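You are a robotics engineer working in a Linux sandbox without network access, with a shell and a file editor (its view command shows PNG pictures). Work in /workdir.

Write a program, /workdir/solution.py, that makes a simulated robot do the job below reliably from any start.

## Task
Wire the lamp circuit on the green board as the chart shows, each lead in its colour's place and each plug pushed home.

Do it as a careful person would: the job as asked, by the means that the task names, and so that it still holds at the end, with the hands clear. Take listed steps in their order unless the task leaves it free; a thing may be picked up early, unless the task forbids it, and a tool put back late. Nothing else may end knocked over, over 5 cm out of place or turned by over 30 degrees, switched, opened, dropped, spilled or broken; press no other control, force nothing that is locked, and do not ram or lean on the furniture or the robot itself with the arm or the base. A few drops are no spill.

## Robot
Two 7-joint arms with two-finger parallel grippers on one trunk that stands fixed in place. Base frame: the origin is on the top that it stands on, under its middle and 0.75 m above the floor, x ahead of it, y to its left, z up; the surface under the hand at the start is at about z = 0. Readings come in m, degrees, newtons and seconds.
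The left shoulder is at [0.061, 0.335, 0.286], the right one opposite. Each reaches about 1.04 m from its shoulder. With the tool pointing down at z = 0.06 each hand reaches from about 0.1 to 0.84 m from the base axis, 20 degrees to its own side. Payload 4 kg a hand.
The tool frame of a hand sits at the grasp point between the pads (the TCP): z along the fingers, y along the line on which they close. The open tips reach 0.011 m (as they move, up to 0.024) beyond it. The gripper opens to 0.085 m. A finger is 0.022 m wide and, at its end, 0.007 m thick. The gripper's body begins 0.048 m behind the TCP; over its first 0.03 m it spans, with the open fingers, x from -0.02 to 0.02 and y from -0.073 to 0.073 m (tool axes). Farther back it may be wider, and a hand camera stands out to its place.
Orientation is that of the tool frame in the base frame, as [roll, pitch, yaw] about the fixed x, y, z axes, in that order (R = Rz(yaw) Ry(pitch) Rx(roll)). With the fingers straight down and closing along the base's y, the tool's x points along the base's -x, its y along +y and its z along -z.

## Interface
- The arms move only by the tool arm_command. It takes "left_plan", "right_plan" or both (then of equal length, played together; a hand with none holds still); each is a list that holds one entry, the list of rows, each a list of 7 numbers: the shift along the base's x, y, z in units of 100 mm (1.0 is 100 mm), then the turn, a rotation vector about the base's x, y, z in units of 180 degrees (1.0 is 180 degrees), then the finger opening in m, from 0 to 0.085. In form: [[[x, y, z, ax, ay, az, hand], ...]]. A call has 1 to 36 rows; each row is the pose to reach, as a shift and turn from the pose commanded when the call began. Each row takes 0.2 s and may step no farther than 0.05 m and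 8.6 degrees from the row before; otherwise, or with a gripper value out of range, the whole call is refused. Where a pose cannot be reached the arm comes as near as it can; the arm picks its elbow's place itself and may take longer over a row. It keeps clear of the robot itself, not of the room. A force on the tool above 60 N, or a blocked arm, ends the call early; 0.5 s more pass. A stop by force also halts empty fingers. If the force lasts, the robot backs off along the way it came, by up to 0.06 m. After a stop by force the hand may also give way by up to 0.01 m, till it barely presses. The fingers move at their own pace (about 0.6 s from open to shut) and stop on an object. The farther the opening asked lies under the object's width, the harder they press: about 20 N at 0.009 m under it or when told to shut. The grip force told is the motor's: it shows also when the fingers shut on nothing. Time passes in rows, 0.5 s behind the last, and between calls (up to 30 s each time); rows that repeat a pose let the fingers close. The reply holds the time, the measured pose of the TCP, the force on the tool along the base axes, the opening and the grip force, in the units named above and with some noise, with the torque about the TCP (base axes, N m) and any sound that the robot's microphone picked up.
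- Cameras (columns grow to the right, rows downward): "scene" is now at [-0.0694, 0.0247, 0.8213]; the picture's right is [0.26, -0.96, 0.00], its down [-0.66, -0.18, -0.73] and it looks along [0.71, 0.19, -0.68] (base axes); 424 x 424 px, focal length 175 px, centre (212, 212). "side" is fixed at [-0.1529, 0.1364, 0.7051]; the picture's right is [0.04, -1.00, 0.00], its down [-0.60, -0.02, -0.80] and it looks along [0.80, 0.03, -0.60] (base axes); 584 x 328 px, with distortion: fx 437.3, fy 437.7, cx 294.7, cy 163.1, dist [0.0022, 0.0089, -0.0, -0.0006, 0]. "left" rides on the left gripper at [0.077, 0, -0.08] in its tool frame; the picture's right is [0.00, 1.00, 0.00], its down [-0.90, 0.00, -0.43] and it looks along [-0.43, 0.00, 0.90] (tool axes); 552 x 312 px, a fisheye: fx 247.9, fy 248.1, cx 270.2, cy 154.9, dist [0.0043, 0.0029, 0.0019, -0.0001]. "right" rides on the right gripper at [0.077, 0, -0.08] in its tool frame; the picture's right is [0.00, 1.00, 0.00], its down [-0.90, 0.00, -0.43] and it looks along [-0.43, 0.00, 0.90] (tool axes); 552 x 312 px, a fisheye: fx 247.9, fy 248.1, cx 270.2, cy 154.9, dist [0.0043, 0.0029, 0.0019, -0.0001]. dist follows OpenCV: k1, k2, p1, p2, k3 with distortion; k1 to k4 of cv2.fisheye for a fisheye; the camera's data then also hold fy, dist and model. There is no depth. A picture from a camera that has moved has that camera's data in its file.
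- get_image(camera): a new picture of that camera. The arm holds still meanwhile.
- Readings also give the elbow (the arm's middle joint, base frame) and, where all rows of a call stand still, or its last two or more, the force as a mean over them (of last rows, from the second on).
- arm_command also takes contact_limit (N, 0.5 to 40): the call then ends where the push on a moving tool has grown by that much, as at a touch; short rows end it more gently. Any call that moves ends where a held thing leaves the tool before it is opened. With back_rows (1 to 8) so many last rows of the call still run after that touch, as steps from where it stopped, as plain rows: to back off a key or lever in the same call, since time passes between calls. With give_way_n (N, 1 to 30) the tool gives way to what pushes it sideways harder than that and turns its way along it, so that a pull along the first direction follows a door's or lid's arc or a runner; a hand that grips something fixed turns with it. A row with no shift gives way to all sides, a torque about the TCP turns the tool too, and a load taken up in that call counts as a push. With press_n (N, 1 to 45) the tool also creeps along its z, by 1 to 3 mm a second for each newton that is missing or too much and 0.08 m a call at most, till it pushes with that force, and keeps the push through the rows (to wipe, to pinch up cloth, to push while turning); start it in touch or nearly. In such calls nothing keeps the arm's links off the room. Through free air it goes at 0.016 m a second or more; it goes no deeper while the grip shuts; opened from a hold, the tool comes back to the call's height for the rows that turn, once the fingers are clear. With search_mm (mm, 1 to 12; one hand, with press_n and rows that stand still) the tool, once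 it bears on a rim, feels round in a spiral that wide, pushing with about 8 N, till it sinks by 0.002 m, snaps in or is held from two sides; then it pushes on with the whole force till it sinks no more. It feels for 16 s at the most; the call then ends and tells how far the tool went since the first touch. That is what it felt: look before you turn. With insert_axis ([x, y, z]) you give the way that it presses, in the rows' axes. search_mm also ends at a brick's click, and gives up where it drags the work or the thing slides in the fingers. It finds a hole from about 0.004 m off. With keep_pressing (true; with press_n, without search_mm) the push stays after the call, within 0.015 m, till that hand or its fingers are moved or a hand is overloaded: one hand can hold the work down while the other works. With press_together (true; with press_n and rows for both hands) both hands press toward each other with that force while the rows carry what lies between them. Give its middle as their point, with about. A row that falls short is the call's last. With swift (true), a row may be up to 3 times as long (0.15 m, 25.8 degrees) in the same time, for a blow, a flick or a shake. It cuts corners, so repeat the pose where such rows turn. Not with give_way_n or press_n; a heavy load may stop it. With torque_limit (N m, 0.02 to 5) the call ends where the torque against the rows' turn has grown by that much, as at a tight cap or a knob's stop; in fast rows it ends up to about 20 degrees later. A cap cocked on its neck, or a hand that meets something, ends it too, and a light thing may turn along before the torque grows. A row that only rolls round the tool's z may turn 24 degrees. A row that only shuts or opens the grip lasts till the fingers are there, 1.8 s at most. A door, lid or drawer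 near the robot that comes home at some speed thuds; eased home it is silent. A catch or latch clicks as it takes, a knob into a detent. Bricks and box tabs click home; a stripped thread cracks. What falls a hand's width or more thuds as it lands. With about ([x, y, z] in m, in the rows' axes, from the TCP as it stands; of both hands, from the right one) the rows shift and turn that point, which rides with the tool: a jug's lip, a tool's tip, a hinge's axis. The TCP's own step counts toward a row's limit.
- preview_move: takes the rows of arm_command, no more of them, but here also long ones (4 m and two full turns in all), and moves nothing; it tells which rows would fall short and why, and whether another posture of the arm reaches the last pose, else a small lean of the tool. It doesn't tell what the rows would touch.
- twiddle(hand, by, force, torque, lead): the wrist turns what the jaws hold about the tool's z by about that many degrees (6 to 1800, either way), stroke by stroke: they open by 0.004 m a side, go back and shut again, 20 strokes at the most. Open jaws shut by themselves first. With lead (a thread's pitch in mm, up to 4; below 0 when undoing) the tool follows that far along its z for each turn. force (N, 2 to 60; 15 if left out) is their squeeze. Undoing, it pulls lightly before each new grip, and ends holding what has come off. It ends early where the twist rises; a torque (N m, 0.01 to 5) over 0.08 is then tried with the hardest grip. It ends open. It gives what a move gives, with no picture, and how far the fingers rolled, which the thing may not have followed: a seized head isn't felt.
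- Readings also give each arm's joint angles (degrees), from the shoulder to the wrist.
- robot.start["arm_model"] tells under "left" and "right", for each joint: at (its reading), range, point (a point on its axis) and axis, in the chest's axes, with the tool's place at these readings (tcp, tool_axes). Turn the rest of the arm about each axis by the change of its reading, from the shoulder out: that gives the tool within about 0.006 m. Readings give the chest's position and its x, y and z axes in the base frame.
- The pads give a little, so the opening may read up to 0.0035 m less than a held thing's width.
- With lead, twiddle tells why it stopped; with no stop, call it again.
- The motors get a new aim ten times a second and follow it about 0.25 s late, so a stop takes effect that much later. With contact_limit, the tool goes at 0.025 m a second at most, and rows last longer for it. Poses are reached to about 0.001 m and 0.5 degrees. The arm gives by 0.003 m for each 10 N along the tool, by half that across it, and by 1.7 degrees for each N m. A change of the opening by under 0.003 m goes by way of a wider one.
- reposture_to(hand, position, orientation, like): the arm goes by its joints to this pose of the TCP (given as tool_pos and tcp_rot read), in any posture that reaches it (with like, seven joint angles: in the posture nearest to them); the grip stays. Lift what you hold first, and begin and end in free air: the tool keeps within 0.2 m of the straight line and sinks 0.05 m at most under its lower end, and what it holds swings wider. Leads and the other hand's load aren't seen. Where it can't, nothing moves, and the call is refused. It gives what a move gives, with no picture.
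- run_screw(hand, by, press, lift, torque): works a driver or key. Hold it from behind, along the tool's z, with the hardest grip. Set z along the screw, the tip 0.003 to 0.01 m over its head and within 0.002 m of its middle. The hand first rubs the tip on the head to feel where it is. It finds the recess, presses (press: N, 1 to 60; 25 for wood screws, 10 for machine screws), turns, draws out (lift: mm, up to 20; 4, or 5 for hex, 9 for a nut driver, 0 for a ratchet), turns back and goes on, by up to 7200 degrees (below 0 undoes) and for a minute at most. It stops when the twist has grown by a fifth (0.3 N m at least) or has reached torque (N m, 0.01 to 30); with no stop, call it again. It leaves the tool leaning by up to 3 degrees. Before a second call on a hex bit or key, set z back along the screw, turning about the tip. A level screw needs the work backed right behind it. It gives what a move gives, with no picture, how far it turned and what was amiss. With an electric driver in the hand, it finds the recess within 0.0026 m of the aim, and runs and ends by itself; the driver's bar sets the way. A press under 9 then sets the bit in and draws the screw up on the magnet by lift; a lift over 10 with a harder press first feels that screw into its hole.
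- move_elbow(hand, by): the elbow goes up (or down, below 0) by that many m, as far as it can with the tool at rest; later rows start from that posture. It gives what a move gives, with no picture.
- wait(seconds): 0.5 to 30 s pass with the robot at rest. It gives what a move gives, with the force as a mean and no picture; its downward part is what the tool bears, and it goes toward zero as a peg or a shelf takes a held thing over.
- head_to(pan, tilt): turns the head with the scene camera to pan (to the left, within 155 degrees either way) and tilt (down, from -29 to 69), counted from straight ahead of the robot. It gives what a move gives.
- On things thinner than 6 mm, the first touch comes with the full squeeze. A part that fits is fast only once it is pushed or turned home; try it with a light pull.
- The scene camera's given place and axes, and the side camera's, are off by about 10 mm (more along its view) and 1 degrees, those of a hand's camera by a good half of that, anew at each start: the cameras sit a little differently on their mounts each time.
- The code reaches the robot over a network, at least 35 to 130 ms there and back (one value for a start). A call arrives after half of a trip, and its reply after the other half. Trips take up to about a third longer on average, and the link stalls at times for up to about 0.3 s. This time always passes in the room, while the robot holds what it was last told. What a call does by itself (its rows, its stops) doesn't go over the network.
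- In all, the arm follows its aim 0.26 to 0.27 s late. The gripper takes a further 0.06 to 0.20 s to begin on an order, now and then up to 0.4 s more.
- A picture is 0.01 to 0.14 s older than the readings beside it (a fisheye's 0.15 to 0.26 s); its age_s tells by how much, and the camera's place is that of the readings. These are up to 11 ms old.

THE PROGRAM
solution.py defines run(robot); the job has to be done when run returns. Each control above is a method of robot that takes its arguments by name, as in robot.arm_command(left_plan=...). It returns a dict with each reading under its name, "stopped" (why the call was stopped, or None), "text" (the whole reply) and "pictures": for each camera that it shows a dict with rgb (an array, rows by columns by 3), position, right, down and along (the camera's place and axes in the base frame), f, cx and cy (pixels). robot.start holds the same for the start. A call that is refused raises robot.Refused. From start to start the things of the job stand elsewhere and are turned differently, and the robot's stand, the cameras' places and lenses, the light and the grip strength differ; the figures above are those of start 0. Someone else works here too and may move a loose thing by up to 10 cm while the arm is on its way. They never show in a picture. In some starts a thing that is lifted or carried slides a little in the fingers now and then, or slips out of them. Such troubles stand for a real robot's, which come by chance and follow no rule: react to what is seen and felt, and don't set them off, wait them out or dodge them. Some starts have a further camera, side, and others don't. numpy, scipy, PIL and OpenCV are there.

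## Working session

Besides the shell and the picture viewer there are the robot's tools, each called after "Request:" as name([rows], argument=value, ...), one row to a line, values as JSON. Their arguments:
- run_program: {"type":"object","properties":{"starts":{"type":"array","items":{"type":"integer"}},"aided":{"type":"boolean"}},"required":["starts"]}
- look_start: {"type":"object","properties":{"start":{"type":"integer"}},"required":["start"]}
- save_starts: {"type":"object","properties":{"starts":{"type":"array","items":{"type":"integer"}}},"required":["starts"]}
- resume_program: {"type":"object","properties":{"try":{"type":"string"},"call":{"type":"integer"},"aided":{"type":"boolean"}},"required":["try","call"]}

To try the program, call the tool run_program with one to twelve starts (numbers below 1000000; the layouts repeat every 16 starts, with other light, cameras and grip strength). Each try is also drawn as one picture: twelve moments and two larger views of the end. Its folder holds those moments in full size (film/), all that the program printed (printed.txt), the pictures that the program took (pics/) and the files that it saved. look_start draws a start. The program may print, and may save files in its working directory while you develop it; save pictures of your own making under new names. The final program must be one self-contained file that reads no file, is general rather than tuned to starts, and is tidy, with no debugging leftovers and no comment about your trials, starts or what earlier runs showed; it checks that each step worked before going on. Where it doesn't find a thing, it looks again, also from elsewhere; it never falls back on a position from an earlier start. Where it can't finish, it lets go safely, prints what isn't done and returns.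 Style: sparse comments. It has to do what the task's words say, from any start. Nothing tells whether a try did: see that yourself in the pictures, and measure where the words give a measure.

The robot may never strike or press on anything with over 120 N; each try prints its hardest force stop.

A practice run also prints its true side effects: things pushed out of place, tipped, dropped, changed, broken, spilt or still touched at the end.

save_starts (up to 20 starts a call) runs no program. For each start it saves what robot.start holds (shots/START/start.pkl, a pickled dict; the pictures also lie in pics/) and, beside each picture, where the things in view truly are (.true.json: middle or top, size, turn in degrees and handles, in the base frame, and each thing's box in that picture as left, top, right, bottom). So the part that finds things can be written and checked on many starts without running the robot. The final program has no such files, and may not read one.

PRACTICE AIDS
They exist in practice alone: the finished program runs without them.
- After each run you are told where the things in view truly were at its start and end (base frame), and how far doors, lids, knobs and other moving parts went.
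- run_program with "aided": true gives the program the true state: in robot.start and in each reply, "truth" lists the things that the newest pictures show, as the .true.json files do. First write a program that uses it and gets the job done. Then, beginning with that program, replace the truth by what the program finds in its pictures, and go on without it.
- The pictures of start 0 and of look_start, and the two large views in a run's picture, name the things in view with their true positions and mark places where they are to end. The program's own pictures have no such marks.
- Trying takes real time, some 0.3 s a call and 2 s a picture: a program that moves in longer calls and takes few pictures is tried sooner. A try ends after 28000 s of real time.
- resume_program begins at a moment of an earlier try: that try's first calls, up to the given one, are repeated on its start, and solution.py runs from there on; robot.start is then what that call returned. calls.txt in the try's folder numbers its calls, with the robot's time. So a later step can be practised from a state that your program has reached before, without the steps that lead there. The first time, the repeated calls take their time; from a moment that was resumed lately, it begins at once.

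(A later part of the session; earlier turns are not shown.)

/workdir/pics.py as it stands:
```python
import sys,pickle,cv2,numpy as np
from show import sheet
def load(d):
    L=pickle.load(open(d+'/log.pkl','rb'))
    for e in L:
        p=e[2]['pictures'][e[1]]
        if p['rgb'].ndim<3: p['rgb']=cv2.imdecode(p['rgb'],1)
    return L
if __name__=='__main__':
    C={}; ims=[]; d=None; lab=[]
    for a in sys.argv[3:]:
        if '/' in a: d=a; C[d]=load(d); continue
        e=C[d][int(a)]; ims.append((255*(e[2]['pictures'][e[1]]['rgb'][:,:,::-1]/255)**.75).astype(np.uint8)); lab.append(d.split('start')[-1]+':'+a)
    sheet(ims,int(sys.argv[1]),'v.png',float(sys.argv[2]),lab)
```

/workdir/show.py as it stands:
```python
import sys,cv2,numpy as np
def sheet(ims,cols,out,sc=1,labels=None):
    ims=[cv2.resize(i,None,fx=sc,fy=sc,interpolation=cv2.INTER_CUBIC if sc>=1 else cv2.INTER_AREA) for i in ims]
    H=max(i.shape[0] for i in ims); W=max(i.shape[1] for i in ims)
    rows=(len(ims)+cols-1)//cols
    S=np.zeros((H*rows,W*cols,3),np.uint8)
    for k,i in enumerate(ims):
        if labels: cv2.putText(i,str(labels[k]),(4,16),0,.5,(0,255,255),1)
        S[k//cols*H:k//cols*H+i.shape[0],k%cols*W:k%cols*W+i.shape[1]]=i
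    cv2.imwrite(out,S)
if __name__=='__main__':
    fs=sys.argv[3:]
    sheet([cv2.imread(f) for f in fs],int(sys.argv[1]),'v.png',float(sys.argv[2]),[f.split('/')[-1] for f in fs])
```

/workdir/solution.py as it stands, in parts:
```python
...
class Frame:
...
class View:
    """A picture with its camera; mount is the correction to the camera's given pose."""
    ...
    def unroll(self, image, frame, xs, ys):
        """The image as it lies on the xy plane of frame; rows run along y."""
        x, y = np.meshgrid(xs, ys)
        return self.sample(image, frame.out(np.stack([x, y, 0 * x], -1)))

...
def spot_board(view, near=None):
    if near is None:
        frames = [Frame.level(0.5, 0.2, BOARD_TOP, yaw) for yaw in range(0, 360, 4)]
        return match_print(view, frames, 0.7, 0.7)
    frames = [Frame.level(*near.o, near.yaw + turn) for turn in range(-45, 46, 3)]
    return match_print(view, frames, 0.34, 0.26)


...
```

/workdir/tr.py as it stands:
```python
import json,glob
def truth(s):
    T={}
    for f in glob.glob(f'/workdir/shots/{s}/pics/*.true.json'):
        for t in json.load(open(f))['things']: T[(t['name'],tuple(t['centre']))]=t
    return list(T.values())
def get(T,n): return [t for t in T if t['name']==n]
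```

```bash
cd /workdir; cat runs/007_start0/notes.txt; ls runs/007_start0; cat runs/007_start0/calls.txt
```

```text
   #1 5.5 arm_ r  [0.3602, -0.3297, 0.2984] [180   0   0] F [0.0, -0.21, -0.38] w 0.0853 0.0 q [ -69   31 -102  106   31   82  141]  
   #2 16.6 arm_ l  [0.5043, 0.3193, 0.2903] [134   5   0] F [-0.03, -0.14, -0.08] w 0.0853 0.0 q [  19   23   23   83   -5   80 -130]  
   #3 pic left 0
   #4 21.0 arm_ l  [0.5804, 0.3875, 0.2228] [44  8  0] F [0.34, 0.2, 0.18] w 0.0853 0.1 q [ -1  28   4  85   4  60 -42]  
   #5 pic left 1
   #6 25.5 arm_ l  [0.5317, 0.2961, 0.1818] [-46   5   0] F [-0.15, 0.08, -0.35] w 0.0853 0.1 q [-13  29 -22  96   9  54  35]  
   #7 pic left 2
   #8 29.2 arm_ l  [0.5674, 0.3003, 0.1522] [-106   -8    0] F [0.2, -0.27, 0.01] w 0.0853 0.1 q [-11  39 -31  88  31  61  76]  
   #9 pic left 3
survey [0.4401 0.3907 0.032 ] 42.3507 [ 0.0028 -0.0005  0.0013 -0.0066 -0.0087  0.0101] 0.9159 [(array([-0.03, -0.01,  0.  ]), np.float64(0.95)), (array([0.03, 0.07, 0.  ]), np.float64(0.91)), (array([-0.07, -0.08,  0.  ]), np.float64(0.84)), (array([0.04, 0.02, 0.  ]), np.float64(0.97))] 
   #10 33.6 arm_ l  [0.4813, 0.3446, 0.2826] [-48 -24   0] F [-0.14, 0.17, -0.18] w 0.0853 0.1 q [  0  31 -15  75  21  95  32]  
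   #11 pic left 4
chart [0.2411 0.5533 0.1448] {'-': 'blue', 'A': 'red', 'B': 'yellow', 'C': 'yellow', 'D': 'blue'} 
   #12 37.8 arm_ l  [0.4219, 0.2908, 0.2512] [-47 -30   0] F [-0.18, -0.38, 0.26] w 0.0853 0.1 q [  8  30 -16  85  20  93  20]  
   #13 pic left 5
chart [0.2419 0.5546 0.1455] {'-': 'blue', 'A': 'red', 'B': 'yellow', 'C': 'yellow', 'D': 'blue', '+': 'red'} 
   #14 42.2 arm_ l  [0.5554, 0.266, 0.3111] [-48   2   0] F [0.22, -0.16, 0.04] w 0.0853 0.1 q [ -6  27 -20  73   7  80  35]  
   #15 pic left 6
board [0.441  0.3909 0.032 ] 42.3773 0.9691 
  seen red 1.0 [-0.107 -0.272 -0.026] -172 
  seen red 0.93 [ 0.318 -0.22  -0.026] 8 
  seen yellow 0.98 [ 0.136 -0.192 -0.026] 8 
  seen yellow 0.94 [-0.29  -0.247 -0.026] -172 
  seen blue 0.99 [-0.206 -0.166 -0.026] -172 
  seen blue 0.96 [ 0.22  -0.117 -0.026] 8 
== take yellow [-0.29  -0.247 -0.026] to B 
   #16 49.5 arm_ l  [0.462, -0.0317, 0.1357] [-130   40    0] F [-0.14, -0.16, -0.07] w 0.0604 0.0 q [ -4  62 -54  76   6  63  95]  
   #17 pic left 7
!! Trying again: the yellow plug is not where it seemed to be.
   #18 51.8 arm_ l  [0.4622, -0.0317, 0.1802] [-130   15    0] F [0.22, -0.03, 0.14] w 0.0604 0.1 q [ 11  46 -44  76  16  67  79]  
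   #19 55.8 arm_ l  [0.556, 0.2652, 0.3117] [-48   3   0] F [0.13, 0.53, -0.18] w 0.0854 0.1 q [ -6  26 -21  73   8  79  34]  
   #20 pic left 8
board [0.4408 0.3906 0.032 ] 42.315 0.963 
  seen red 1.0 [-0.107 -0.272 -0.026] -172 
  seen red 0.93 [ 0.318 -0.22  -0.026] 8 
  seen yellow 0.98 [ 0.136 -0.192 -0.026] 8 
  seen yellow 0.94 [-0.29  -0.248 -0.026] -172 
  seen blue 0.98 [-0.206 -0.166 -0.026] -172 
  seen blue 0.97 [ 0.22  -0.117 -0.026] 8 
== take yellow [ 0.136 -0.192 -0.026] to C 
   #21 63.3 arm_ l  [0.7257, 0.2809, 0.1368] [50 40  0] F [0.0, 0.6, 0.1] w 0.0603 0.1 q [ 34  51  26  77  25  42 -86]  
   #22 64.1 arm_ l  [0.7257, 0.2811, 0.1367] [50 40  0] F [-0.14, 0.19, -0.01] w 0.0603 0.0 q [ 34  51  26  77  25  42 -86]  
   #23 pic left 9
!! Trying again: the yellow plug is not where it seemed to be.
   #24 66.4 arm_ l  [0.7256, 0.282, 0.1806] [50 15  0] F [-0.14, -0.08, 0.42] w 0.0603 0.0 q [ 13  49   8  56   7  67 -61]  
   #25 70.9 arm_ l  [0.5562, 0.2644, 0.3117] [-47   3   0] F [-0.08, 0.09, 0.01] w 0.0853 0.0 q [ -7  26 -22  74   8  79  34]  
   #26 pic left 10
board [0.4407 0.3906 0.032 ] 42.287 0.966 
  seen red 1.0 [-0.105 -0.272 -0.026] -172 
  seen red 0.93 [ 0.318 -0.22  -0.026] 8 
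  seen yellow 0.98 [ 0.137 -0.192 -0.026] 8 
  seen yellow 0.93 [-0.29  -0.248 -0.026] -172 
  seen blue 0.98 [-0.206 -0.167 -0.026] -172 
  seen blue 0.97 [ 0.219 -0.117 -0.026] 8 
   #27 76.1 arm_ l  [0.3752, 0.1941, 0.2533] [-58   0   0] F [-0.28, -0.06, -0.1] w 0.0853 0.1 q [ -1  10 -29 107   6  64  28]  
   #28 pic left 11
board [0.4404 0.3908 0.032 ] 42.3869 0.929 
  seen red 0.83 [ 0.321 -0.22  -0.026] 13 
  seen yellow 0.88 [ 0.139 -0.192 -0.026] 8 
  seen blue 1.0 [-0.204 -0.166 -0.026] -177 
  seen blue 0.87 [ 0.224 -0.117 -0.026] 8 
   #29 82.0 arm_ l  [0.6129, 0.4379, 0.2326] [-38   0   0] F [0.06, -0.03, 0.19] w 0.0853 0.0 q [-19  39 -16  66  10  77  42]  
   #30 pic left 12
board [0.4402 0.3907 0.032 ] 42.3648 0.9506 
  seen red 0.92 [-0.112 -0.272 -0.026] -172 
  seen yellow 1.0 [ 0.133 -0.192 -0.026] 8 
  seen yellow 0.84 [-0.296 -0.249 -0.026] -167 
  seen blue 1.0 [ 0.218 -0.117 -0.026] 8 
  seen blue 0.91 [-0.21  -0.167 -0.026] -172 
   #31 86.7 arm_ l  [0.4541, 0.3765, 0.2709] [-47   0   0] F [0.11, 0.14, 0.13] w 0.0853 0.0 q [-23  16 -21  96   6  69  48]  
   #32 pic left 13
board [0.4404 0.3905 0.032 ] 42.3563 1.0 
  seen blue 0.99 [-0.206 -0.166 -0.026] -172 
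  seen blue 0.97 [ 0.22  -0.117 -0.026] 8 
   #33 92.5 arm_ l  [0.5753, 0.2432, 0.2315] [-128    0    0] F [0.33, 0.4, 0.29] w 0.0853 0.1 q [-11  38 -37  75  22  75 101]  
   #34 94.8 repo l  [0.5754, 0.243, 0.2315] [-128    0   -1] F [0.4, -0.7, 0.7] w 0.0853 0.0 q [  8  33  -3  76   2  72 117]  
   #35 pic left 14
board [0.4402 0.391  0.032 ] 42.3883 0.95 
  seen red 1.0 [-0.106 -0.273 -0.026] -172 
  seen red 0.89 [ 0.323 -0.221 -0.026] 8 
  seen yellow 0.96 [ 0.139 -0.192 -0.026] 8 
  seen blue 0.93 [ 0.222 -0.118 -0.026] 8 
   #36 102.6 arm_ l  [0.5944, 0.2841, 0.2493] [17  4  0] F [-0.2, 0.3, -0.3] w 0.0853 0.0 q [ 24  32  30  77 -15  71 -10]  
   #37 104.6 arm_ l  [0.5986, 0.2918, 0.2514] [42  5  0] F [-0.02, -0.11, 0.12] w 0.0853 0.1 q [ 27  35  38  75 -18  74 -32]  
   #38 107.1 repo l  [0.5989, 0.2919, 0.2513] [42  5  0] F [-0.1, -0.5, -0.1] w 0.0853 0.1 q [  6  32   1  74   4  72 -49]  
   #39 pic left 15
board [0.4401 0.3911 0.032 ] 42.321 0.9012 
  seen red 0.98 [-0.109 -0.272 -0.026] -172 
  seen yellow 1.0 [ 0.135 -0.192 -0.026] 8 
  seen yellow 0.86 [-0.293 -0.249 -0.026] -167 
  seen blue 0.95 [-0.208 -0.167 -0.026] -172 
  seen blue 0.76 [ 0.199 -0.12  -0.026] 8 
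!! Trying again: no loose yellow plug is to be seen.
   #40 113.5 arm_ l  [0.5548, 0.2653, 0.3111] [-47   3   0] F [0.18, -0.01, -0.04] w 0.0853 0.0 q [ -7  26 -21  73   8  80  34]  
   #41 pic left 16
board [0.4408 0.3906 0.032 ] 42.3134 0.9691 
  seen red 1.0 [-0.107 -0.272 -0.026] -172 
  seen red 0.92 [ 0.319 -0.22  -0.026] 8 
  seen yellow 0.98 [ 0.137 -0.192 -0.026] 8 
  seen yellow 0.94 [-0.29  -0.248 -0.026] -172 
  seen blue 0.98 [-0.206 -0.166 -0.026] -172 
  seen blue 0.97 [ 0.22  -0.116 -0.026] 8 
== take yellow [-0.29  -0.248 -0.026] to B 
   #42 121.3 arm_ l  [0.4619, -0.0323, 0.1361] [-130   40    0] F [0.0, -0.13, 0.17] w 0.0601 0.1 q [ -4  62 -54  76   7  64  94]  
   #43 pic left 17
!! Trying again: the yellow plug is not where it seemed to be.
   #44 123.6 arm_ l  [0.4606, -0.0328, 0.1811] [-130   15    0] F [0.03, -0.44, -0.17] w 0.0601 0.1 q [ 11  46 -45  76  17  67  79]  
   #45 127.6 arm_ l  [0.5566, 0.2637, 0.3109] [-48   3   0] F [-0.1, 0.11, 0.11] w 0.0854 0.1 q [ -7  27 -22  73   8  79  34]  
   #46 pic left 18
board [0.4406 0.3907 0.032 ] 42.31 0.966 
  seen red 1.0 [-0.107 -0.272 -0.026] -172 
  seen red 0.93 [ 0.319 -0.221 -0.026] 8 
  seen yellow 0.98 [ 0.137 -0.192 -0.026] 8 
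  seen yellow 0.94 [-0.289 -0.247 -0.026] -172 
  seen blue 0.99 [-0.206 -0.166 -0.026] -172 
  seen blue 0.96 [ 0.22  -0.117 -0.026] 8 
== take yellow [ 0.137 -0.192 -0.026] to C 
   #47 135.3 arm_ l  [0.7264, 0.2819, 0.136] [50 40  0] F [0.0, 0.8, 0.0] w 0.0601 0.1 q [ 34  51  26  77  26  42 -87]  
   #48 136.1 arm_ l  [0.7264, 0.282, 0.1359] [50 40  0] F [0.04, 0.06, 0.12] w 0.0601 0.1 q [ 34  51  26  77  26  42 -87]  
   #49 pic left 19
!! Trying again: the yellow plug is not where it seemed to be.
   #50 138.3 arm_ l  [0.7272, 0.2815, 0.1802] [50 15  0] F [-0.22, 0.23, 0.22] w 0.0601 0.1 q [ 13  50   7  55   8  68 -61]  
   #51 142.9 arm_ l  [0.5549, 0.2649, 0.3123] [-48   3   0] F [-0.21, -0.1, -0.1] w 0.0849 0.2 q [ -8  27 -23  73   9  80  33]  
   #52 pic left 20
board [0.4406 0.3907 0.032 ] 42.4113 0.9722 
  seen red 1.0 [-0.107 -0.272 -0.026] -172 
  seen red 0.94 [ 0.318 -0.221 -0.026] 3 
  seen yellow 0.99 [ 0.136 -0.192 -0.026] 8 
  seen yellow 0.96 [-0.289 -0.247 -0.026] -172 
  seen blue 0.99 [-0.206 -0.166 -0.026] -172 
  seen blue 0.96 [ 0.22  -0.117 -0.026] 8 
== take red [ 0.318 -0.221 -0.026] to A 
   #53 150.4 arm_ l  [0.8726, 0.3753, 0.1356] [45 40  0] F [0.13, -0.03, 0.04] w 0.0603 0.1 q [ 14  64  18  44  20  49 -64]  
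   #54 pic left 21
!! Trying again: the red plug is not where it seemed to be.
   #55 152.7 arm_ l  [0.8701, 0.3759, 0.1628] [45 25  0] F [0.6, 1.4, 0.3] w 0.0603 0.1 q [  4  76  22   2  -3  84 -47]  {'left hand out of reach, approached as fa': 'row 4 (row 4: joint 4 at its end (1 is at the shoulder); short by 0.006 m and 3.0 degrees)'}
   #56 157.2 arm_ l  [0.5559, 0.2652, 0.3116] [-48   3   0] F [-0.34, 0.11, -0.15] w 0.0852 0.1 q [ 2 25 -7 73  1 79 40]  
   #57 pic left 22
board [0.4404 0.3906 0.032 ] 42.3413 0.963 
  seen red 1.0 [-0.107 -0.273 -0.026] -172 
  seen red 0.93 [ 0.318 -0.22  -0.026] 8 
  seen yellow 0.99 [ 0.136 -0.192 -0.026] 8 
  seen yellow 0.95 [-0.289 -0.247 -0.026] -172 
  seen blue 0.99 [-0.206 -0.166 -0.026] -172 
  seen blue 0.96 [ 0.22  -0.117 -0.026] 8 
== take red [-0.107 -0.273 -0.026] to A 
   #58 164.5 arm_ l  [0.6139, 0.0732, 0.1357] [-130   40    0] F [-0.31, 0.35, 0.11] w 0.0603 0.0 q [ -1  70 -36  38  -3  93 112]  
   #59 pic left 23
!! Trying again: the red plug is not where it seemed to be.
   #60 166.8 arm_ l  [0.6146, 0.0742, 0.1799] [-130   15    0] F [-0.09, 0.14, -0.24] w 0.0603 0.1 q [  7  55 -28  50   8  83 103]  
   #61 170.8 arm_ l  [0.556, 0.2648, 0.3116] [-48   3   0] F [-0.09, 0.36, -0.01] w 0.0855 0.0 q [ 1 25 -8 74  2 79 39]  
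   #62 pic left 24
board [0.441  0.3905 0.032 ] 42.2961 0.9691 
  seen red 1.0 [-0.107 -0.272 -0.026] -172 
  seen red 0.93 [ 0.319 -0.22  -0.026] 8 
  seen yellow 0.98 [ 0.137 -0.192 -0.026] 8 
  seen yellow 0.94 [-0.289 -0.248 -0.026] -172 
  seen blue 0.99 [-0.206 -0.167 -0.026] -172 
  seen blue 0.96 [ 0.22  -0.117 -0.026] 8 
   #63 175.6 arm_ l  [0.3756, 0.1965, 0.2509] [-58   0   0] F [-0.29, -0.04, -0.02] w 0.0855 0.1 q [ 10   9 -15 108   2  64  32]  
   #64 pic left 25
board [0.4403 0.3906 0.032 ] 42.3797 0.9352 
  seen red 0.83 [ 0.322 -0.22  -0.026] 13 
  seen yellow 0.88 [ 0.14  -0.192 -0.026] 8 
  seen blue 1.0 [-0.204 -0.166 -0.026] -172 
  seen blue 0.87 [ 0.224 -0.117 -0.026] 8 
   #65 181.2 arm_ l  [0.612, 0.4373, 0.2321] [-38   0   0] F [-0.23, 0.13, 0.44] w 0.0855 0.1 q [-12  38  -2  66   1  76  48]  
   #66 pic left 26
board [0.4403 0.3907 0.032 ] 42.3435 0.9475 
  seen red 0.93 [-0.111 -0.273 -0.026] -172 
  seen yellow 1.0 [ 0.134 -0.193 -0.026] 8 
  seen yellow 0.84 [-0.295 -0.248 -0.026] -177 
  seen blue 1.0 [ 0.218 -0.117 -0.026] 8 
  seen blue 0.92 [-0.212 -0.167 -0.026] -172 
   #67 185.4 arm_ l  [0.4549, 0.3753, 0.2723] [-48   0   0] F [-0.39, -0.03, 0.13] w 0.0855 0.0 q [-12  14  -6  97   2  69  53]  
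   #68 pic left 27
board [0.4403 0.3908 0.032 ] 42.3795 1.0 
  seen blue 0.99 [ 0.22  -0.117 -0.026] 8 
  seen blue 0.99 [-0.207 -0.166 -0.026] -172 
   #69 191.1 arm_ l  [0.5754, 0.2427, 0.232] [-128    0    0] F [0.13, -0.35, 0.04] w 0.0855 0.1 q [ -4  35 -24  75  14  73 107]  
   #70 pic left 28
board [0.4402 0.3906 0.032 ] 42.3827 0.9441 
  seen red 1.0 [-0.107 -0.272 -0.026] -172 
  seen red 0.86 [ 0.321 -0.221 -0.026] 13 
  seen yellow 0.96 [ 0.139 -0.192 -0.026] 8 
  seen blue 0.94 [ 0.223 -0.117 -0.026] 8 
   #71 198.5 arm_ l  [0.5952, 0.2836, 0.2493] [17  4  0] F [-0.7, 0.0, 0.3] w 0.0855 0.1 q [ 13  31  12  76  -5  70 -19]  
   #72 200.5 arm_ l  [0.5984, 0.2911, 0.2522] [42  5  0] F [-0.26, 0.37, 0.03] w 0.0855 0.0 q [ 16  32  18  74  -7  72 -42]  
   #73 pic left 29
board [0.4405 0.3908 0.032 ] 42.3144 0.8981 
  seen red 0.96 [-0.109 -0.273 -0.026] -172 
  seen yellow 1.0 [ 0.135 -0.192 -0.026] 8 
  seen yellow 0.86 [-0.294 -0.248 -0.026] -177 
  seen blue 0.96 [-0.208 -0.166 -0.026] -172 
  seen blue 0.75 [ 0.197 -0.12  -0.026] 8 
!! Trying again: no loose red plug is to be seen.
   #74 207.2 arm_ l  [0.5561, 0.2654, 0.3124] [-48   3   0] F [0.1, 0.01, -0.15] w 0.0855 0.1 q [ 4 25 -4 74  0 78 41]  
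   #75 pic left 30
board [0.4407 0.391  0.032 ] 42.3169 0.9691 
  seen red 1.0 [-0.107 -0.272 -0.026] -172 
  seen red 0.93 [ 0.319 -0.22  -0.026] 8 
  seen yellow 0.98 [ 0.136 -0.192 -0.026] 8 
  seen yellow 0.95 [-0.289 -0.248 -0.026] -172 
  seen blue 0.99 [-0.206 -0.167 -0.026] -172 
  seen blue 0.97 [ 0.22  -0.117 -0.026] 8 
== take red [ 0.319 -0.22  -0.026] to A 
   #76 214.6 arm_ l  [0.8795, 0.3828, 0.1356] [50 40  0] F [0.0, -0.3, -0.1] w 0.0604 0.1 q [ 16  70  34  34   2  57 -61]  
   #77 215.4 arm_ l  [0.8794, 0.3829, 0.1357] [50 40  0] F [-0.01, 0.12, 0.33] w 0.0604 0.1 q [ 16  70  34  34   2  57 -61]  
   #78 pic left 31
!! Trying again: the red plug is not where it seemed to be.
   #79 217.2 arm_ l  [0.8787, 0.3841, 0.1533] [50 30  0] F [-0.3, 1.1, -0.3] w 0.0604 0.1 q [  6  78  29   3  -5  82 -54]  {'left hand out of reach, approached as fa': 'row 3 (row 3: joint 4 at its end (1 is at the shoulder); short by 0.004 m and 2.0 degrees)'}
   #80 221.8 arm_ l  [0.5552, 0.2646, 0.3126] [-47   3   0] F [-0.39, -0.45, -0.07] w 0.0853 0.2 q [ 2 25 -7 74  1 79 39]  
   #81 pic left 32
board [0.4408 0.3905 0.032 ] 42.3306 0.9722 
  seen red 1.0 [-0.107 -0.272 -0.026] -172 
  seen red 0.92 [ 0.318 -0.22  -0.026] 8 
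  seen yellow 0.98 [ 0.136 -0.192 -0.026] 8 
  seen yellow 0.94 [-0.289 -0.247 -0.026] -172 
  seen blue 0.98 [-0.206 -0.167 -0.026] -172 
  seen blue 0.97 [ 0.22  -0.117 -0.026] 8 
== take red [-0.107 -0.272 -0.026] to A 
   #82 229.4 arm_ l  [0.6137, 0.0733, 0.137] [-130   40    0] F [-0.25, 0.06, 0.17] w 0.0605 0.0 q [ -1  70 -36  38  -2  93 112]  
   #83 pic left 33
!! Trying again: the red plug is not where it seemed to be.
   #84 231.7 arm_ l  [0.6127, 0.0726, 0.1803] [-130   15    0] F [-0.06, 0.11, -0.12] w 0.0605 0.0 q [  7  54 -29  51   8  83 103]  
   #85 235.7 arm_ l  [0.5553, 0.2649, 0.3129] [-48   3   0] F [0.28, -0.19, 0.15] w 0.0853 0.1 q [ 1 25 -9 73  2 80 39]  
   #86 pic left 34
board [0.4407 0.3907 0.032 ] 42.3232 0.966 
  seen red 1.0 [-0.107 -0.272 -0.026] -172 
  seen red 0.92 [ 0.318 -0.22  -0.026] 8 
  seen yellow 0.98 [ 0.136 -0.192 -0.026] 8 
  seen yellow 0.94 [-0.289 -0.247 -0.026] -172 
  seen blue 0.99 [-0.206 -0.166 -0.026] -172 
  seen blue 0.97 [ 0.22  -0.117 -0.026] 8 
== take blue [-0.206 -0.166 -0.026] to - 
   #87 242.8 arm_ l  [0.4699, 0.0848, 0.1362] [-130   40    0] F [0.1, 0.21, -0.12] w 0.0608 0.0 q [-12  54 -40  83  -6  67 114]  
   #88 pic left 35
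!! Trying again: the blue plug is not where it seemed to be.
   #89 245.0 arm_ l  [0.47, 0.0847, 0.1806] [-130   15    0] F [0.17, 0.03, 0.08] w 0.0608 0.1 q [  2  37 -33  87   5  64  99]  
   #90 249.0 arm_ l  [0.5563, 0.2635, 0.3117] [-48   3   0] F [-0.01, -0.27, 0.39] w 0.0849 0.1 q [ 1 25 -9 73  2 79 39]  
   #91 pic left 36
board [0.4407 0.3908 0.032 ] 42.2911 0.963 
  seen red 1.0 [-0.107 -0.272 -0.026] -172 
  seen red 0.93 [ 0.318 -0.22  -0.026] 8 
  seen yellow 0.99 [ 0.136 -0.192 -0.026] 8 
  seen yellow 0.95 [-0.289 -0.247 -0.026] -172 
  seen blue 0.99 [-0.206 -0.167 -0.026] -172 
  seen blue 0.96 [ 0.219 -0.117 -0.026] 8 
== take blue [ 0.219 -0.117 -0.026] to D 
   #92 256.9 arm_ l  [0.7359, 0.3917, 0.1355] [50 40  0] F [-0.4, 0.8, 0.3] w 0.0603 0.0 q [ 30  52  38  82   9  31 -67]  
   #93 257.6 arm_ l  [0.7359, 0.3916, 0.1357] [50 40  0] F [0.07, 0.23, -0.12] w 0.0603 0.1 q [ 30  52  38  82   9  31 -67]  
   #94 pic left 37
!! Trying again: the blue plug is not where it seemed to be.
   #95 260.0 arm_ l  [0.7355, 0.3904, 0.1791] [50 15  0] F [0.25, 0.11, 0.18] w 0.0603 0.0 q [  8  50  19  56  -4  66 -46]  
   #96 264.5 arm_ l  [0.5554, 0.2643, 0.3111] [-48   3   0] F [0.01, 0.19, -0.22] w 0.0853 0.1 q [ -1  26 -11  73   3  79  38]  
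   #97 pic left 38
board [0.4408 0.3906 0.032 ] 42.3956 0.9846 
  seen red 1.0 [-0.107 -0.272 -0.026] -172 
  seen red 0.94 [ 0.318 -0.22  -0.026] 8 
  seen yellow 0.99 [ 0.136 -0.192 -0.026] 8 
  seen yellow 0.93 [-0.289 -0.247 -0.026] -172 
  seen blue 0.98 [-0.206 -0.166 -0.026] -172 
  seen blue 0.96 [ 0.22  -0.117 -0.026] 8 
   #98 269.4 arm_ l  [0.3757, 0.1948, 0.251] [-58   0   0] F [-0.28, -0.2, -0.13] w 0.0853 0.0 q [  8   9 -18 108   3  63  31]  
   #99 pic left 39
board [0.4403 0.3907 0.032 ] 42.3648 0.9321 
  seen red 0.83 [ 0.323 -0.22  -0.026] 8 
  seen yellow 0.89 [ 0.141 -0.191 -0.026] 8 
  seen blue 1.0 [-0.204 -0.166 -0.026] -172 
  seen blue 0.88 [ 0.224 -0.117 -0.026] 3 
   #100 275.8 arm_ l  [0.614, 0.4404, 0.232] [-38   0   0] F [0.13, 0.25, 0.07] w 0.0853 0.0 q [-14  38  -4  66   3  76  48]  
   #101 pic left 40
board [0.4402 0.3907 0.032 ] 42.3489 0.9537 
  seen red 0.95 [-0.111 -0.272 -0.026] -172 
  seen yellow 1.0 [ 0.133 -0.192 -0.026] 8 
  seen yellow 0.86 [-0.296 -0.248 -0.026] -172 
  seen blue 1.0 [ 0.218 -0.117 -0.026] 8 
  seen blue 0.93 [-0.21  -0.167 -0.026] -172 
   #102 280.4 arm_ l  [0.4522, 0.3748, 0.2711] [-48   0   0] F [-0.19, -0.15, 0.04] w 0.0853 0.0 q [-14  14  -9  97   2  69  52]  
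   #103 pic left 41
board [0.4401 0.3908 0.032 ] 42.3884 1.0 
  seen blue 0.99 [-0.206 -0.166 -0.026] -172 
  seen blue 0.97 [ 0.22  -0.117 -0.026] 8 
   #104 286.1 arm_ l  [0.5748, 0.2419, 0.2318] [-127    0    0] F [0.24, 0.08, -0.05] w 0.0853 0.0 q [ -5  35 -26  76  15  73 106]  
   #105 pic left 42
board [0.4403 0.3907 0.032 ] 42.368 0.9474 
  seen red 1.0 [-0.107 -0.272 -0.026] -172 
  seen red 0.88 [ 0.321 -0.22  -0.026] 13 
  seen yellow 0.96 [ 0.138 -0.192 -0.026] 8 
  seen blue 0.94 [ 0.222 -0.118 -0.026] 3 
   #106 293.7 arm_ l  [0.5964, 0.2834, 0.2496] [17  4  0] F [-1.0, 1.0, 0.4] w 0.0853 0.0 q [ 11  31   8  76  -3  70 -20]  
   #107 295.7 arm_ l  [0.5992, 0.2903, 0.252] [42  5  0] F [0.01, 0.02, 0.08] w 0.0853 0.0 q [ 15  32  15  74  -4  71 -43]  
   #108 pic left 43
board [0.4403 0.3907 0.032 ] 42.2969 0.8981 
  seen red 0.98 [-0.109 -0.273 -0.026] -172 
  seen yellow 1.0 [ 0.135 -0.193 -0.026] 8 
  seen yellow 0.87 [-0.294 -0.248 -0.026] -172 
  seen blue 0.96 [-0.209 -0.167 -0.026] -172 
  seen blue 0.79 [ 0.199 -0.119 -0.026] 8 
== take blue [ 0.199 -0.119 -0.026] to D 
   #109 300.5 arm_ l  [0.7229, 0.3762, 0.1366] [50 40  0] F [0.46, -0.18, -0.38] w 0.0605 0.1 q [ 32  51  38  85  12  31 -70]  
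   #110 pic left 44
!! Trying again: the blue plug is not where it seemed to be.
   #111 302.9 arm_ l  [0.7223, 0.3763, 0.1805] [50 15  0] F [-0.06, -0.17, 0.2] w 0.0605 0.1 q [  9  48  18  60  -2  63 -47]  
   #112 307.6 arm_ l  [0.5552, 0.2651, 0.311] [-48   3   0] F [-0.13, -0.28, 0.0] w 0.0852 0.0 q [ -1  26 -12  74   3  79  37]  
   #113 pic left 45
board [0.4407 0.391  0.032 ] 42.3779 0.9691 
  seen red 1.0 [-0.107 -0.272 -0.026] -172 
  seen red 0.92 [ 0.318 -0.22  -0.026] 8 
  seen yellow 0.99 [ 0.136 -0.192 -0.026] 8 
  seen yellow 0.94 [-0.289 -0.247 -0.026] -172 
  seen blue 0.99 [-0.206 -0.166 -0.026] -172 
  seen blue 0.97 [ 0.22  -0.117 -0.026] 8 
   #114 312.4 arm_ l  [0.3748, 0.1958, 0.2522] [-57   0   0] F [0.03, 0.36, -0.44] w 0.0852 0.0 q [  7   9 -18 108   3  63  31]  
   #115 pic left 46
board [0.4404 0.3908 0.032 ] 42.3667 0.9321 
  seen red 0.82 [ 0.322 -0.219 -0.026] 13 
  seen yellow 0.86 [ 0.14  -0.192 -0.026] 8 
  seen blue 1.0 [-0.203 -0.166 -0.026] -172 
  seen blue 0.87 [ 0.225 -0.117 -0.026] 8 
   #116 317.5 arm_ l  [0.6144, 0.438, 0.2308] [-38   0   0] F [0.17, 0.11, -0.1] w 0.0852 0.1 q [-14  38  -5  66   3  76  47]  
   #117 pic left 47
board [0.44   0.3906 0.032 ] 42.3453 0.9537 
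  seen red 0.94 [-0.11  -0.273 -0.026] -172 
  seen yellow 1.0 [ 0.134 -0.193 -0.026] 8 
  seen yellow 0.83 [-0.295 -0.248 -0.026] -177 
  seen blue 1.0 [ 0.217 -0.117 -0.026] 8 
  seen blue 0.92 [-0.21  -0.167 -0.026] -172 
   #118 322.6 arm_ l  [0.455, 0.3752, 0.2739] [-47   0   0] F [-0.29, -0.07, -0.04] w 0.0852 0.0 q [-14  15  -9  96   3  70  51]  
   #119 pic left 48
board [0.4402 0.3907 0.032 ] 42.3855 1.0 
  seen blue 0.99 [-0.206 -0.166 -0.026] -172 
  seen blue 0.98 [ 0.22  -0.117 -0.026] 8 
   #120 328.8 arm_ l  [0.5769, 0.2425, 0.231] [-128    0    0] F [-0.16, -0.12, -0.01] w 0.0852 0.0 q [ -6  35 -27  75  16  73 106]  
   #121 pic left 49
board [0.4402 0.3907 0.032 ] 42.3907 0.9348 
  seen red 1.0 [-0.105 -0.272 -0.026] -172 
  seen red 0.88 [ 0.321 -0.22  -0.026] 13 
  seen yellow 0.96 [ 0.137 -0.192 -0.026] 8 
  seen blue 0.94 [ 0.222 -0.118 -0.026] 3 
   #122 336.1 arm_ l  [0.595, 0.2834, 0.2481] [18  4  0] F [0.1, -0.5, -0.5] w 0.0852 0.0 q [ 10  31   8  76  -3  70 -20]  
   #123 338.2 arm_ l  [0.5983, 0.29, 0.2513] [42  5  0] F [-0.04, 0.11, -0.01] w 0.0852 0.0 q [ 14  32  14  75  -4  71 -44]  
   #124 pic left 50
board [0.4404 0.3909 0.032 ] 42.3394 0.9012 
  seen red 0.98 [-0.109 -0.273 -0.026] -172 
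  seen yellow 1.0 [ 0.135 -0.192 -0.026] 8 
  seen yellow 0.85 [-0.292 -0.248 -0.026] -167 
  seen blue 0.96 [-0.208 -0.166 -0.026] -172 
  seen blue 0.76 [ 0.196 -0.121 -0.026] 8 
!! Trying again: no loose blue plug is to be seen.
   #125 344.2 arm_ l  [0.5547, 0.2648, 0.3106] [-48   3   0] F [-0.12, -0.03, -0.15] w 0.0852 0.0 q [ 1 25 -8 74  1 79 39]  
   #126 pic left 51
board [0.4406 0.3906 0.032 ] 42.4058 0.9691 
  seen red 1.0 [-0.107 -0.272 -0.026] -172 
  seen red 0.94 [ 0.318 -0.22  -0.026] 8 
  seen yellow 0.99 [ 0.136 -0.192 -0.026] 8 
  seen yellow 0.95 [-0.29  -0.247 -0.026] -172 
  seen blue 0.99 [-0.206 -0.166 -0.026] -172 
  seen blue 0.97 [ 0.22  -0.117 -0.026] 8 
== take blue [-0.206 -0.166 -0.026] to - 
   #127 351.6 arm_ l  [0.4692, 0.0859, 0.1357] [-130   40    0] F [-0.15, -0.15, -0.09] w 0.0606 0.1 q [-12  54 -40  83  -6  67 114]  
   #128 pic left 52
!! Trying again: the blue plug is not where it seemed to be.
   #129 353.9 arm_ l  [0.47, 0.0859, 0.1799] [-130   15    0] F [0.28, -0.2, 0.24] w 0.0606 0.0 q [  1  37 -33  88   5  63  98]  
   #130 357.9 arm_ l  [0.5554, 0.2646, 0.3111] [-48   3   0] F [0.22, 0.54, -0.13] w 0.0853 0.2 q [ 0 26 -9 73  2 80 39]  
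   #131 pic left 53
!! Not done: no plug is home in +, -, A, B, C, D.
calls.txt
film
film.png
log.pkl
notes.txt
pics
printed.txt
solution.py
1 5.5 s arm_command
2 16.6 s arm_command
3 16.6 s get_image
4 21.0 s arm_command
5 21.1 s get_image
6 25.5 s arm_command
7 25.6 s get_image
8 29.2 s arm_command
9 29.3 s get_image
10 33.6 s arm_command
11 33.7 s get_image
12 37.8 s arm_command
13 37.8 s get_image
14 42.2 s arm_command
15 42.3 s get_image
16 49.5 s arm_command
17 49.5 s get_image
18 51.8 s arm_command
19 55.8 s arm_command
20 55.8 s get_image
21 63.3 s arm_command
22 64.1 s arm_command
23 64.1 s get_image
24 66.4 s arm_command
25 70.9 s arm_command
26 71.0 s get_image
27 76.1 s arm_command
28 76.2 s get_image
29 82.0 s arm_command
30 82.0 s get_image
31 86.7 s arm_command
32 86.7 s get_image
33 92.5 s arm_command
34 94.8 s reposture_to
35 94.9 s get_image
36 102.6 s arm_command
37 104.6 s arm_command
38 107.1 s reposture_to
39 107.1 s get_image
40 113.5 s arm_command
41 113.5 s get_image
42 121.3 s arm_command
43 121.3 s get_image
44 123.6 s arm_command
45 127.6 s arm_command
46 127.6 s get_image
47 135.3 s arm_command
48 136.1 s arm_command
49 136.1 s get_image
50 138.3 s arm_command
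51 142.9 s arm_command
52 143.0 s get_image
53 150.4 s arm_command
54 150.5 s get_image
55 152.7 s arm_command
56 157.2 s arm_command
57 157.2 s get_image
58 164.5 s arm_command
59 164.5 s get_image
60 166.8 s arm_command
61 170.8 s arm_command
62 170.8 s get_image
63 175.6 s arm_command
64 175.7 s get_image
65 181.2 s arm_command
66 181.2 s get_image
67 185.4 s arm_command
68 185.5 s get_image
69 191.1 s arm_command
70 191.2 s get_image
71 198.5 s arm_command
72 200.5 s arm_command
73 200.5 s get_image
74 207.2 s arm_command
75 207.3 s get_image
76 214.6 s arm_command
77 215.4 s arm_command
78 215.5 s get_image
79 217.2 s arm_command
80 221.8 s arm_command
81 221.9 s get_image
82 229.4 s arm_command
83 229.4 s get_image
84 231.7 s arm_command
85 235.7 s arm_command
86 235.7 s get_image
87 242.8 s arm_command
88 242.8 s get_image
89 245.0 s arm_command
90 249.0 s arm_command
91 249.1 s get_image
92 256.9 s arm_command
93 257.6 s arm_command
94 257.7 s get_image
95 260.0 s arm_command
96 264.5 s arm_command
97 264.6 s get_image
98 269.4 s arm_command
99 269.5 s get_image
100 275.8 s arm_command
101 275.9 s get_image
102 280.4 s arm_command
103 280.4 s get_image
104 286.1 s arm_command
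105 286.1 s get_image
106 293.7 s arm_command
107 295.7 s arm_command
108 295.7 s get_image
109 300.5 s arm_command
110 300.6 s get_image
111 302.9 s arm_command
112 307.6 s arm_command
113 307.6 s get_image
114 312.4 s arm_command
115 312.4 s get_image
116 317.5 s arm_command
117 317.5 s get_image
118 322.6 s arm_command
119 322.6 s get_image
120 328.8 s arm_command
121 328.9 s get_image
122 336.1 s arm_command
123 338.2 s arm_command
124 338.3 s get_image
125 344.2 s arm_command
126 344.2 s get_image
127 351.6 s arm_command
128 351.7 s get_image
129 353.9 s arm_command
130 357.9 s arm_command
131 357.9 s get_image
```

```bash
cd /workdir; sed -n '/def loose_plugs/,/def measure/p' src/e_job.py; python3 pics.py 2 1.5 runs/007_start0 6 7 9 21
```

```text
    def loose_plugs(self, view, colour, centre, half_x, half_y):
        """The loose plugs of a colour round a centre, the surest first."""
        found = [sight for z in (PLUG_R, BOARD_TOP + PLUG_R)
                 for sight in spot_plugs(view, colour, Frame([*centre[:2], z], self.board.R), half_x, half_y)]
        plugs = []
        for score, plug in sorted(found, key=lambda sight: -sight[0]):
            if score > 0.62 and self.is_loose(view, plug) and all(
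                    np.linalg.norm(plug.middle - other.at(BODY * 0.8)) > 0.03 for other in plugs):
                note("  seen", colour, round(score, 2), self.board.into(plug.middle).round(3), round(wrap(azimuth(plug.axis) - self.board.yaw)))
                plugs.append(plug)
        return plugs

    def open_sockets(self, colour):
        return [name for name in SOCKETS if self.wiring[name] == colour and name not in self.seated]

    def overview(self, wanted):
        """Find the board and the loose plugs; looks from further places until one of the wanted colour shows."""
        for stop in (((0, -0.17, 0.28), -90, 3), ((-0.18, -0.1, 0.22), -100, 0), ((0.16, -0.08, 0.2), -80, 0),
                     ((0, -0.02, 0.24), -90, 0), ((0, -0.2, 0.2), -170, 0), ((0.05, -0.18, 0.22), 0, 5)):
            self.rise_to(*self.vantage(*stop))
            view = self.hand.look()
            board = self.follow_board(view)
            if board is None:
                continue
            self.board = board
            for colour in COLOURS:
                plugs = self.loose_plugs(view, colour, board.out([0, -0.12, 0]), 0.5, 0.32) if self.open_sockets(colour) else []
                plugs = [p for p in plugs if all(np.linalg.norm(p.middle - m) > 0.015 for m in self.mistaken)]
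                self.lying[colour] = plugs[:len(self.open_sockets(colour))]
            if self.lying[wanted]:
                return
        self.mistaken = []
        raise Trouble(f"no loose {wanted} plug is to be seen")

    # ---- picking up

    def plan_grasp(self, plug, crowded=False):
        """The best grasp from which the plug can be set upright: cost, place, angles, opening; None if there is none."""
        best = None
        for lean in (50, 45, 40, 55):
            for skew in (0, 8, -8, 16, -16, 24, -24):
                for opening, aside in ((0.03, 0), (0.023, 0), (0.026, 0.003), (0.026, -0.003)):
                    cost = abs(lean - 50) / 10 + abs(skew) / 8 + (opening < 0.03) * (-0.3 if crowded else 0.3) + abs(aside) * 150
                    if best is not None and cost > best[0]:
                        continue
                    place, angles = grasp_pose(plug, lean, skew, aside, 0.0026 if crowded else 0.0056)
                    if not (self.hand.reaches(place, angles) and self.hand.reaches(place + 0.06 * UP, angles)):
                        continue
                    gap = self.clearance(Frame(place, attitude(*angles)).out(gripper_points(opening)), plug)
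                    gap += 0.005 * (plug.middle[2] > BOARD_TOP)
                    cost += max(0.0, 0.005 - gap) * 600
                    if gap > 0.0005 and (best is None or cost < best[0]):
                        best = (cost, place, angles, opening)
        return best

    def choose(self, colour):
        """Which plug to take and its socket, so that the lead's other end is dragged least."""
        plugs, sockets = self.lying[colour], self.open_sockets(colour)
        options = []
        for plug in plugs:
            grasp = self.plan_grasp(plug)
            for name in sockets:
                cost = 0.05 if grasp is None else 0.005 * grasp[0]
                cost += 0.5 * np.linalg.norm(plug.middle - self.socket(name))
                for other, rest in ((o, r) for o in plugs for r in sockets if o is not plug and r != name):
                    cost += 0.5 * np.linalg.norm(other.middle - self.socket(rest))
                    cost += 0.5 * abs(np.linalg.norm(other.middle - self.socket(name)) - 0.27)
                options.append((cost, plug, name))
        return min(options, key=lambda option: option[0])[1:]

    def close_view(self, plug, places):
        """Look at a plug from the first of these (aside, height) that the arm can take."""
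        hand = self.hand
        turn = working_turn(azimuth(plug.axis))
        for angles in ((turn, 40), (turn, 20), (np.clip(turn, -150, 100), 5)):
            for aside, height in places:
                place = plug.at(0.025) + aside * np.cross(heading(angles[0]), UP) + height * UP
                points = Frame(place, attitude(*angles)).out(gripper_points(0.06))
                if hand.reaches(place, angles) and self.clearance(points) > 0.02:
                    stops = [(place, angles)]
                    if abs(angles[0] - hand.angles[0]) > 25:
                        upright = next((p for p in (place, (place + hand.tool.o) / 2) if hand.reaches(p, (angles[0], 5))), hand.tool.o)
                        stops.insert(0, (np.r_[upright[:2], max(upright[2], 0.2)], (angles[0], 5)))
                    hand.must_go(*stops, opening=0.06)
                    return hand.look()
        raise Trouble("the plug is out of reach")

    def measure(self, colour, rough):
```

View /workdir/v.png

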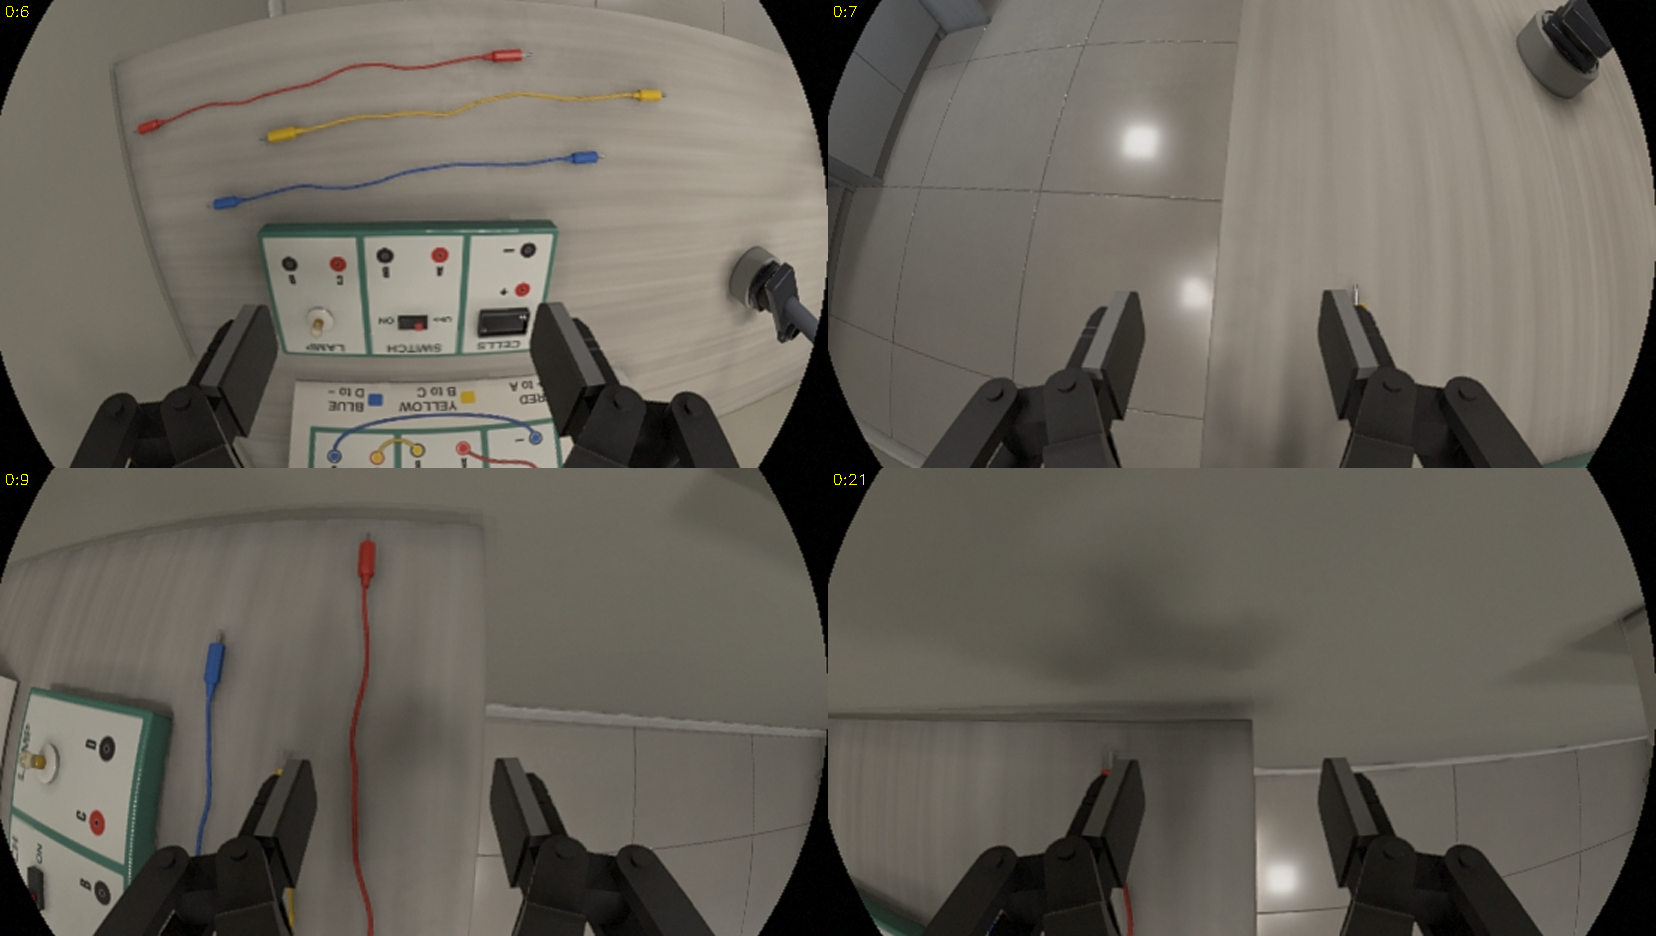

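```bash
cd /workdir; cat show.py; cat > t2.py <<'E'
import pickle,numpy as np,cv2
from solution import *
from tr import *
from show import sheet
ims=[]
for s in range(16):
    st=pickle.load(open(f'shots/{s}/start.pkl','rb'))
    v=View(st['pictures']['scene'])
    sc,b=spot_board(View(st['pictures']['left']))
    if sc<.4: sc,b=spot_board(v)
    xs=np.arange(-.55,.65,.003); ys=np.arange(.45,-.45,-.003)
    im=v.unroll(v.rgb,Frame([*b.o[:2],0],b.R),xs,ys)
    im=(255*(im[:,:,::-1]/255)**.7).astype(np.uint8).copy()
    for x in (.3,.4,.5): cv2.line(im,(int((x+.55)/.003),0),(int((x+.55)/.003),300),(0,255,255),1)
    ims.append(im)
sheet(ims,4,'v.png',1.1,[str(i) for i in range(16)])
E
python3 t2.py
```

```text
import sys,cv2,numpy as np
def sheet(ims,cols,out,sc=1,labels=None):
    ims=[cv2.resize(i,None,fx=sc,fy=sc,interpolation=cv2.INTER_CUBIC if sc>=1 else cv2.INTER_AREA) for i in ims]
    H=max(i.shape[0] for i in ims); W=max(i.shape[1] for i in ims)
    rows=(len(ims)+cols-1)//cols
    S=np.zeros((H*rows,W*cols,3),np.uint8)
    for k,i in enumerate(ims):
        if labels: cv2.putText(i,str(labels[k]),(4,16),0,.5,(0,255,255),1)
        S[k//cols*H:k//cols*H+i.shape[0],k%cols*W:k%cols*W+i.shape[1]]=i
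    cv2.imwrite(out,S)
if __name__=='__main__':
    fs=sys.argv[3:]
    sheet([cv2.imread(f) for f in fs],int(sys.argv[1]),'v.png',float(sys.argv[2]),[f.split('/')[-1] for f in fs])
```

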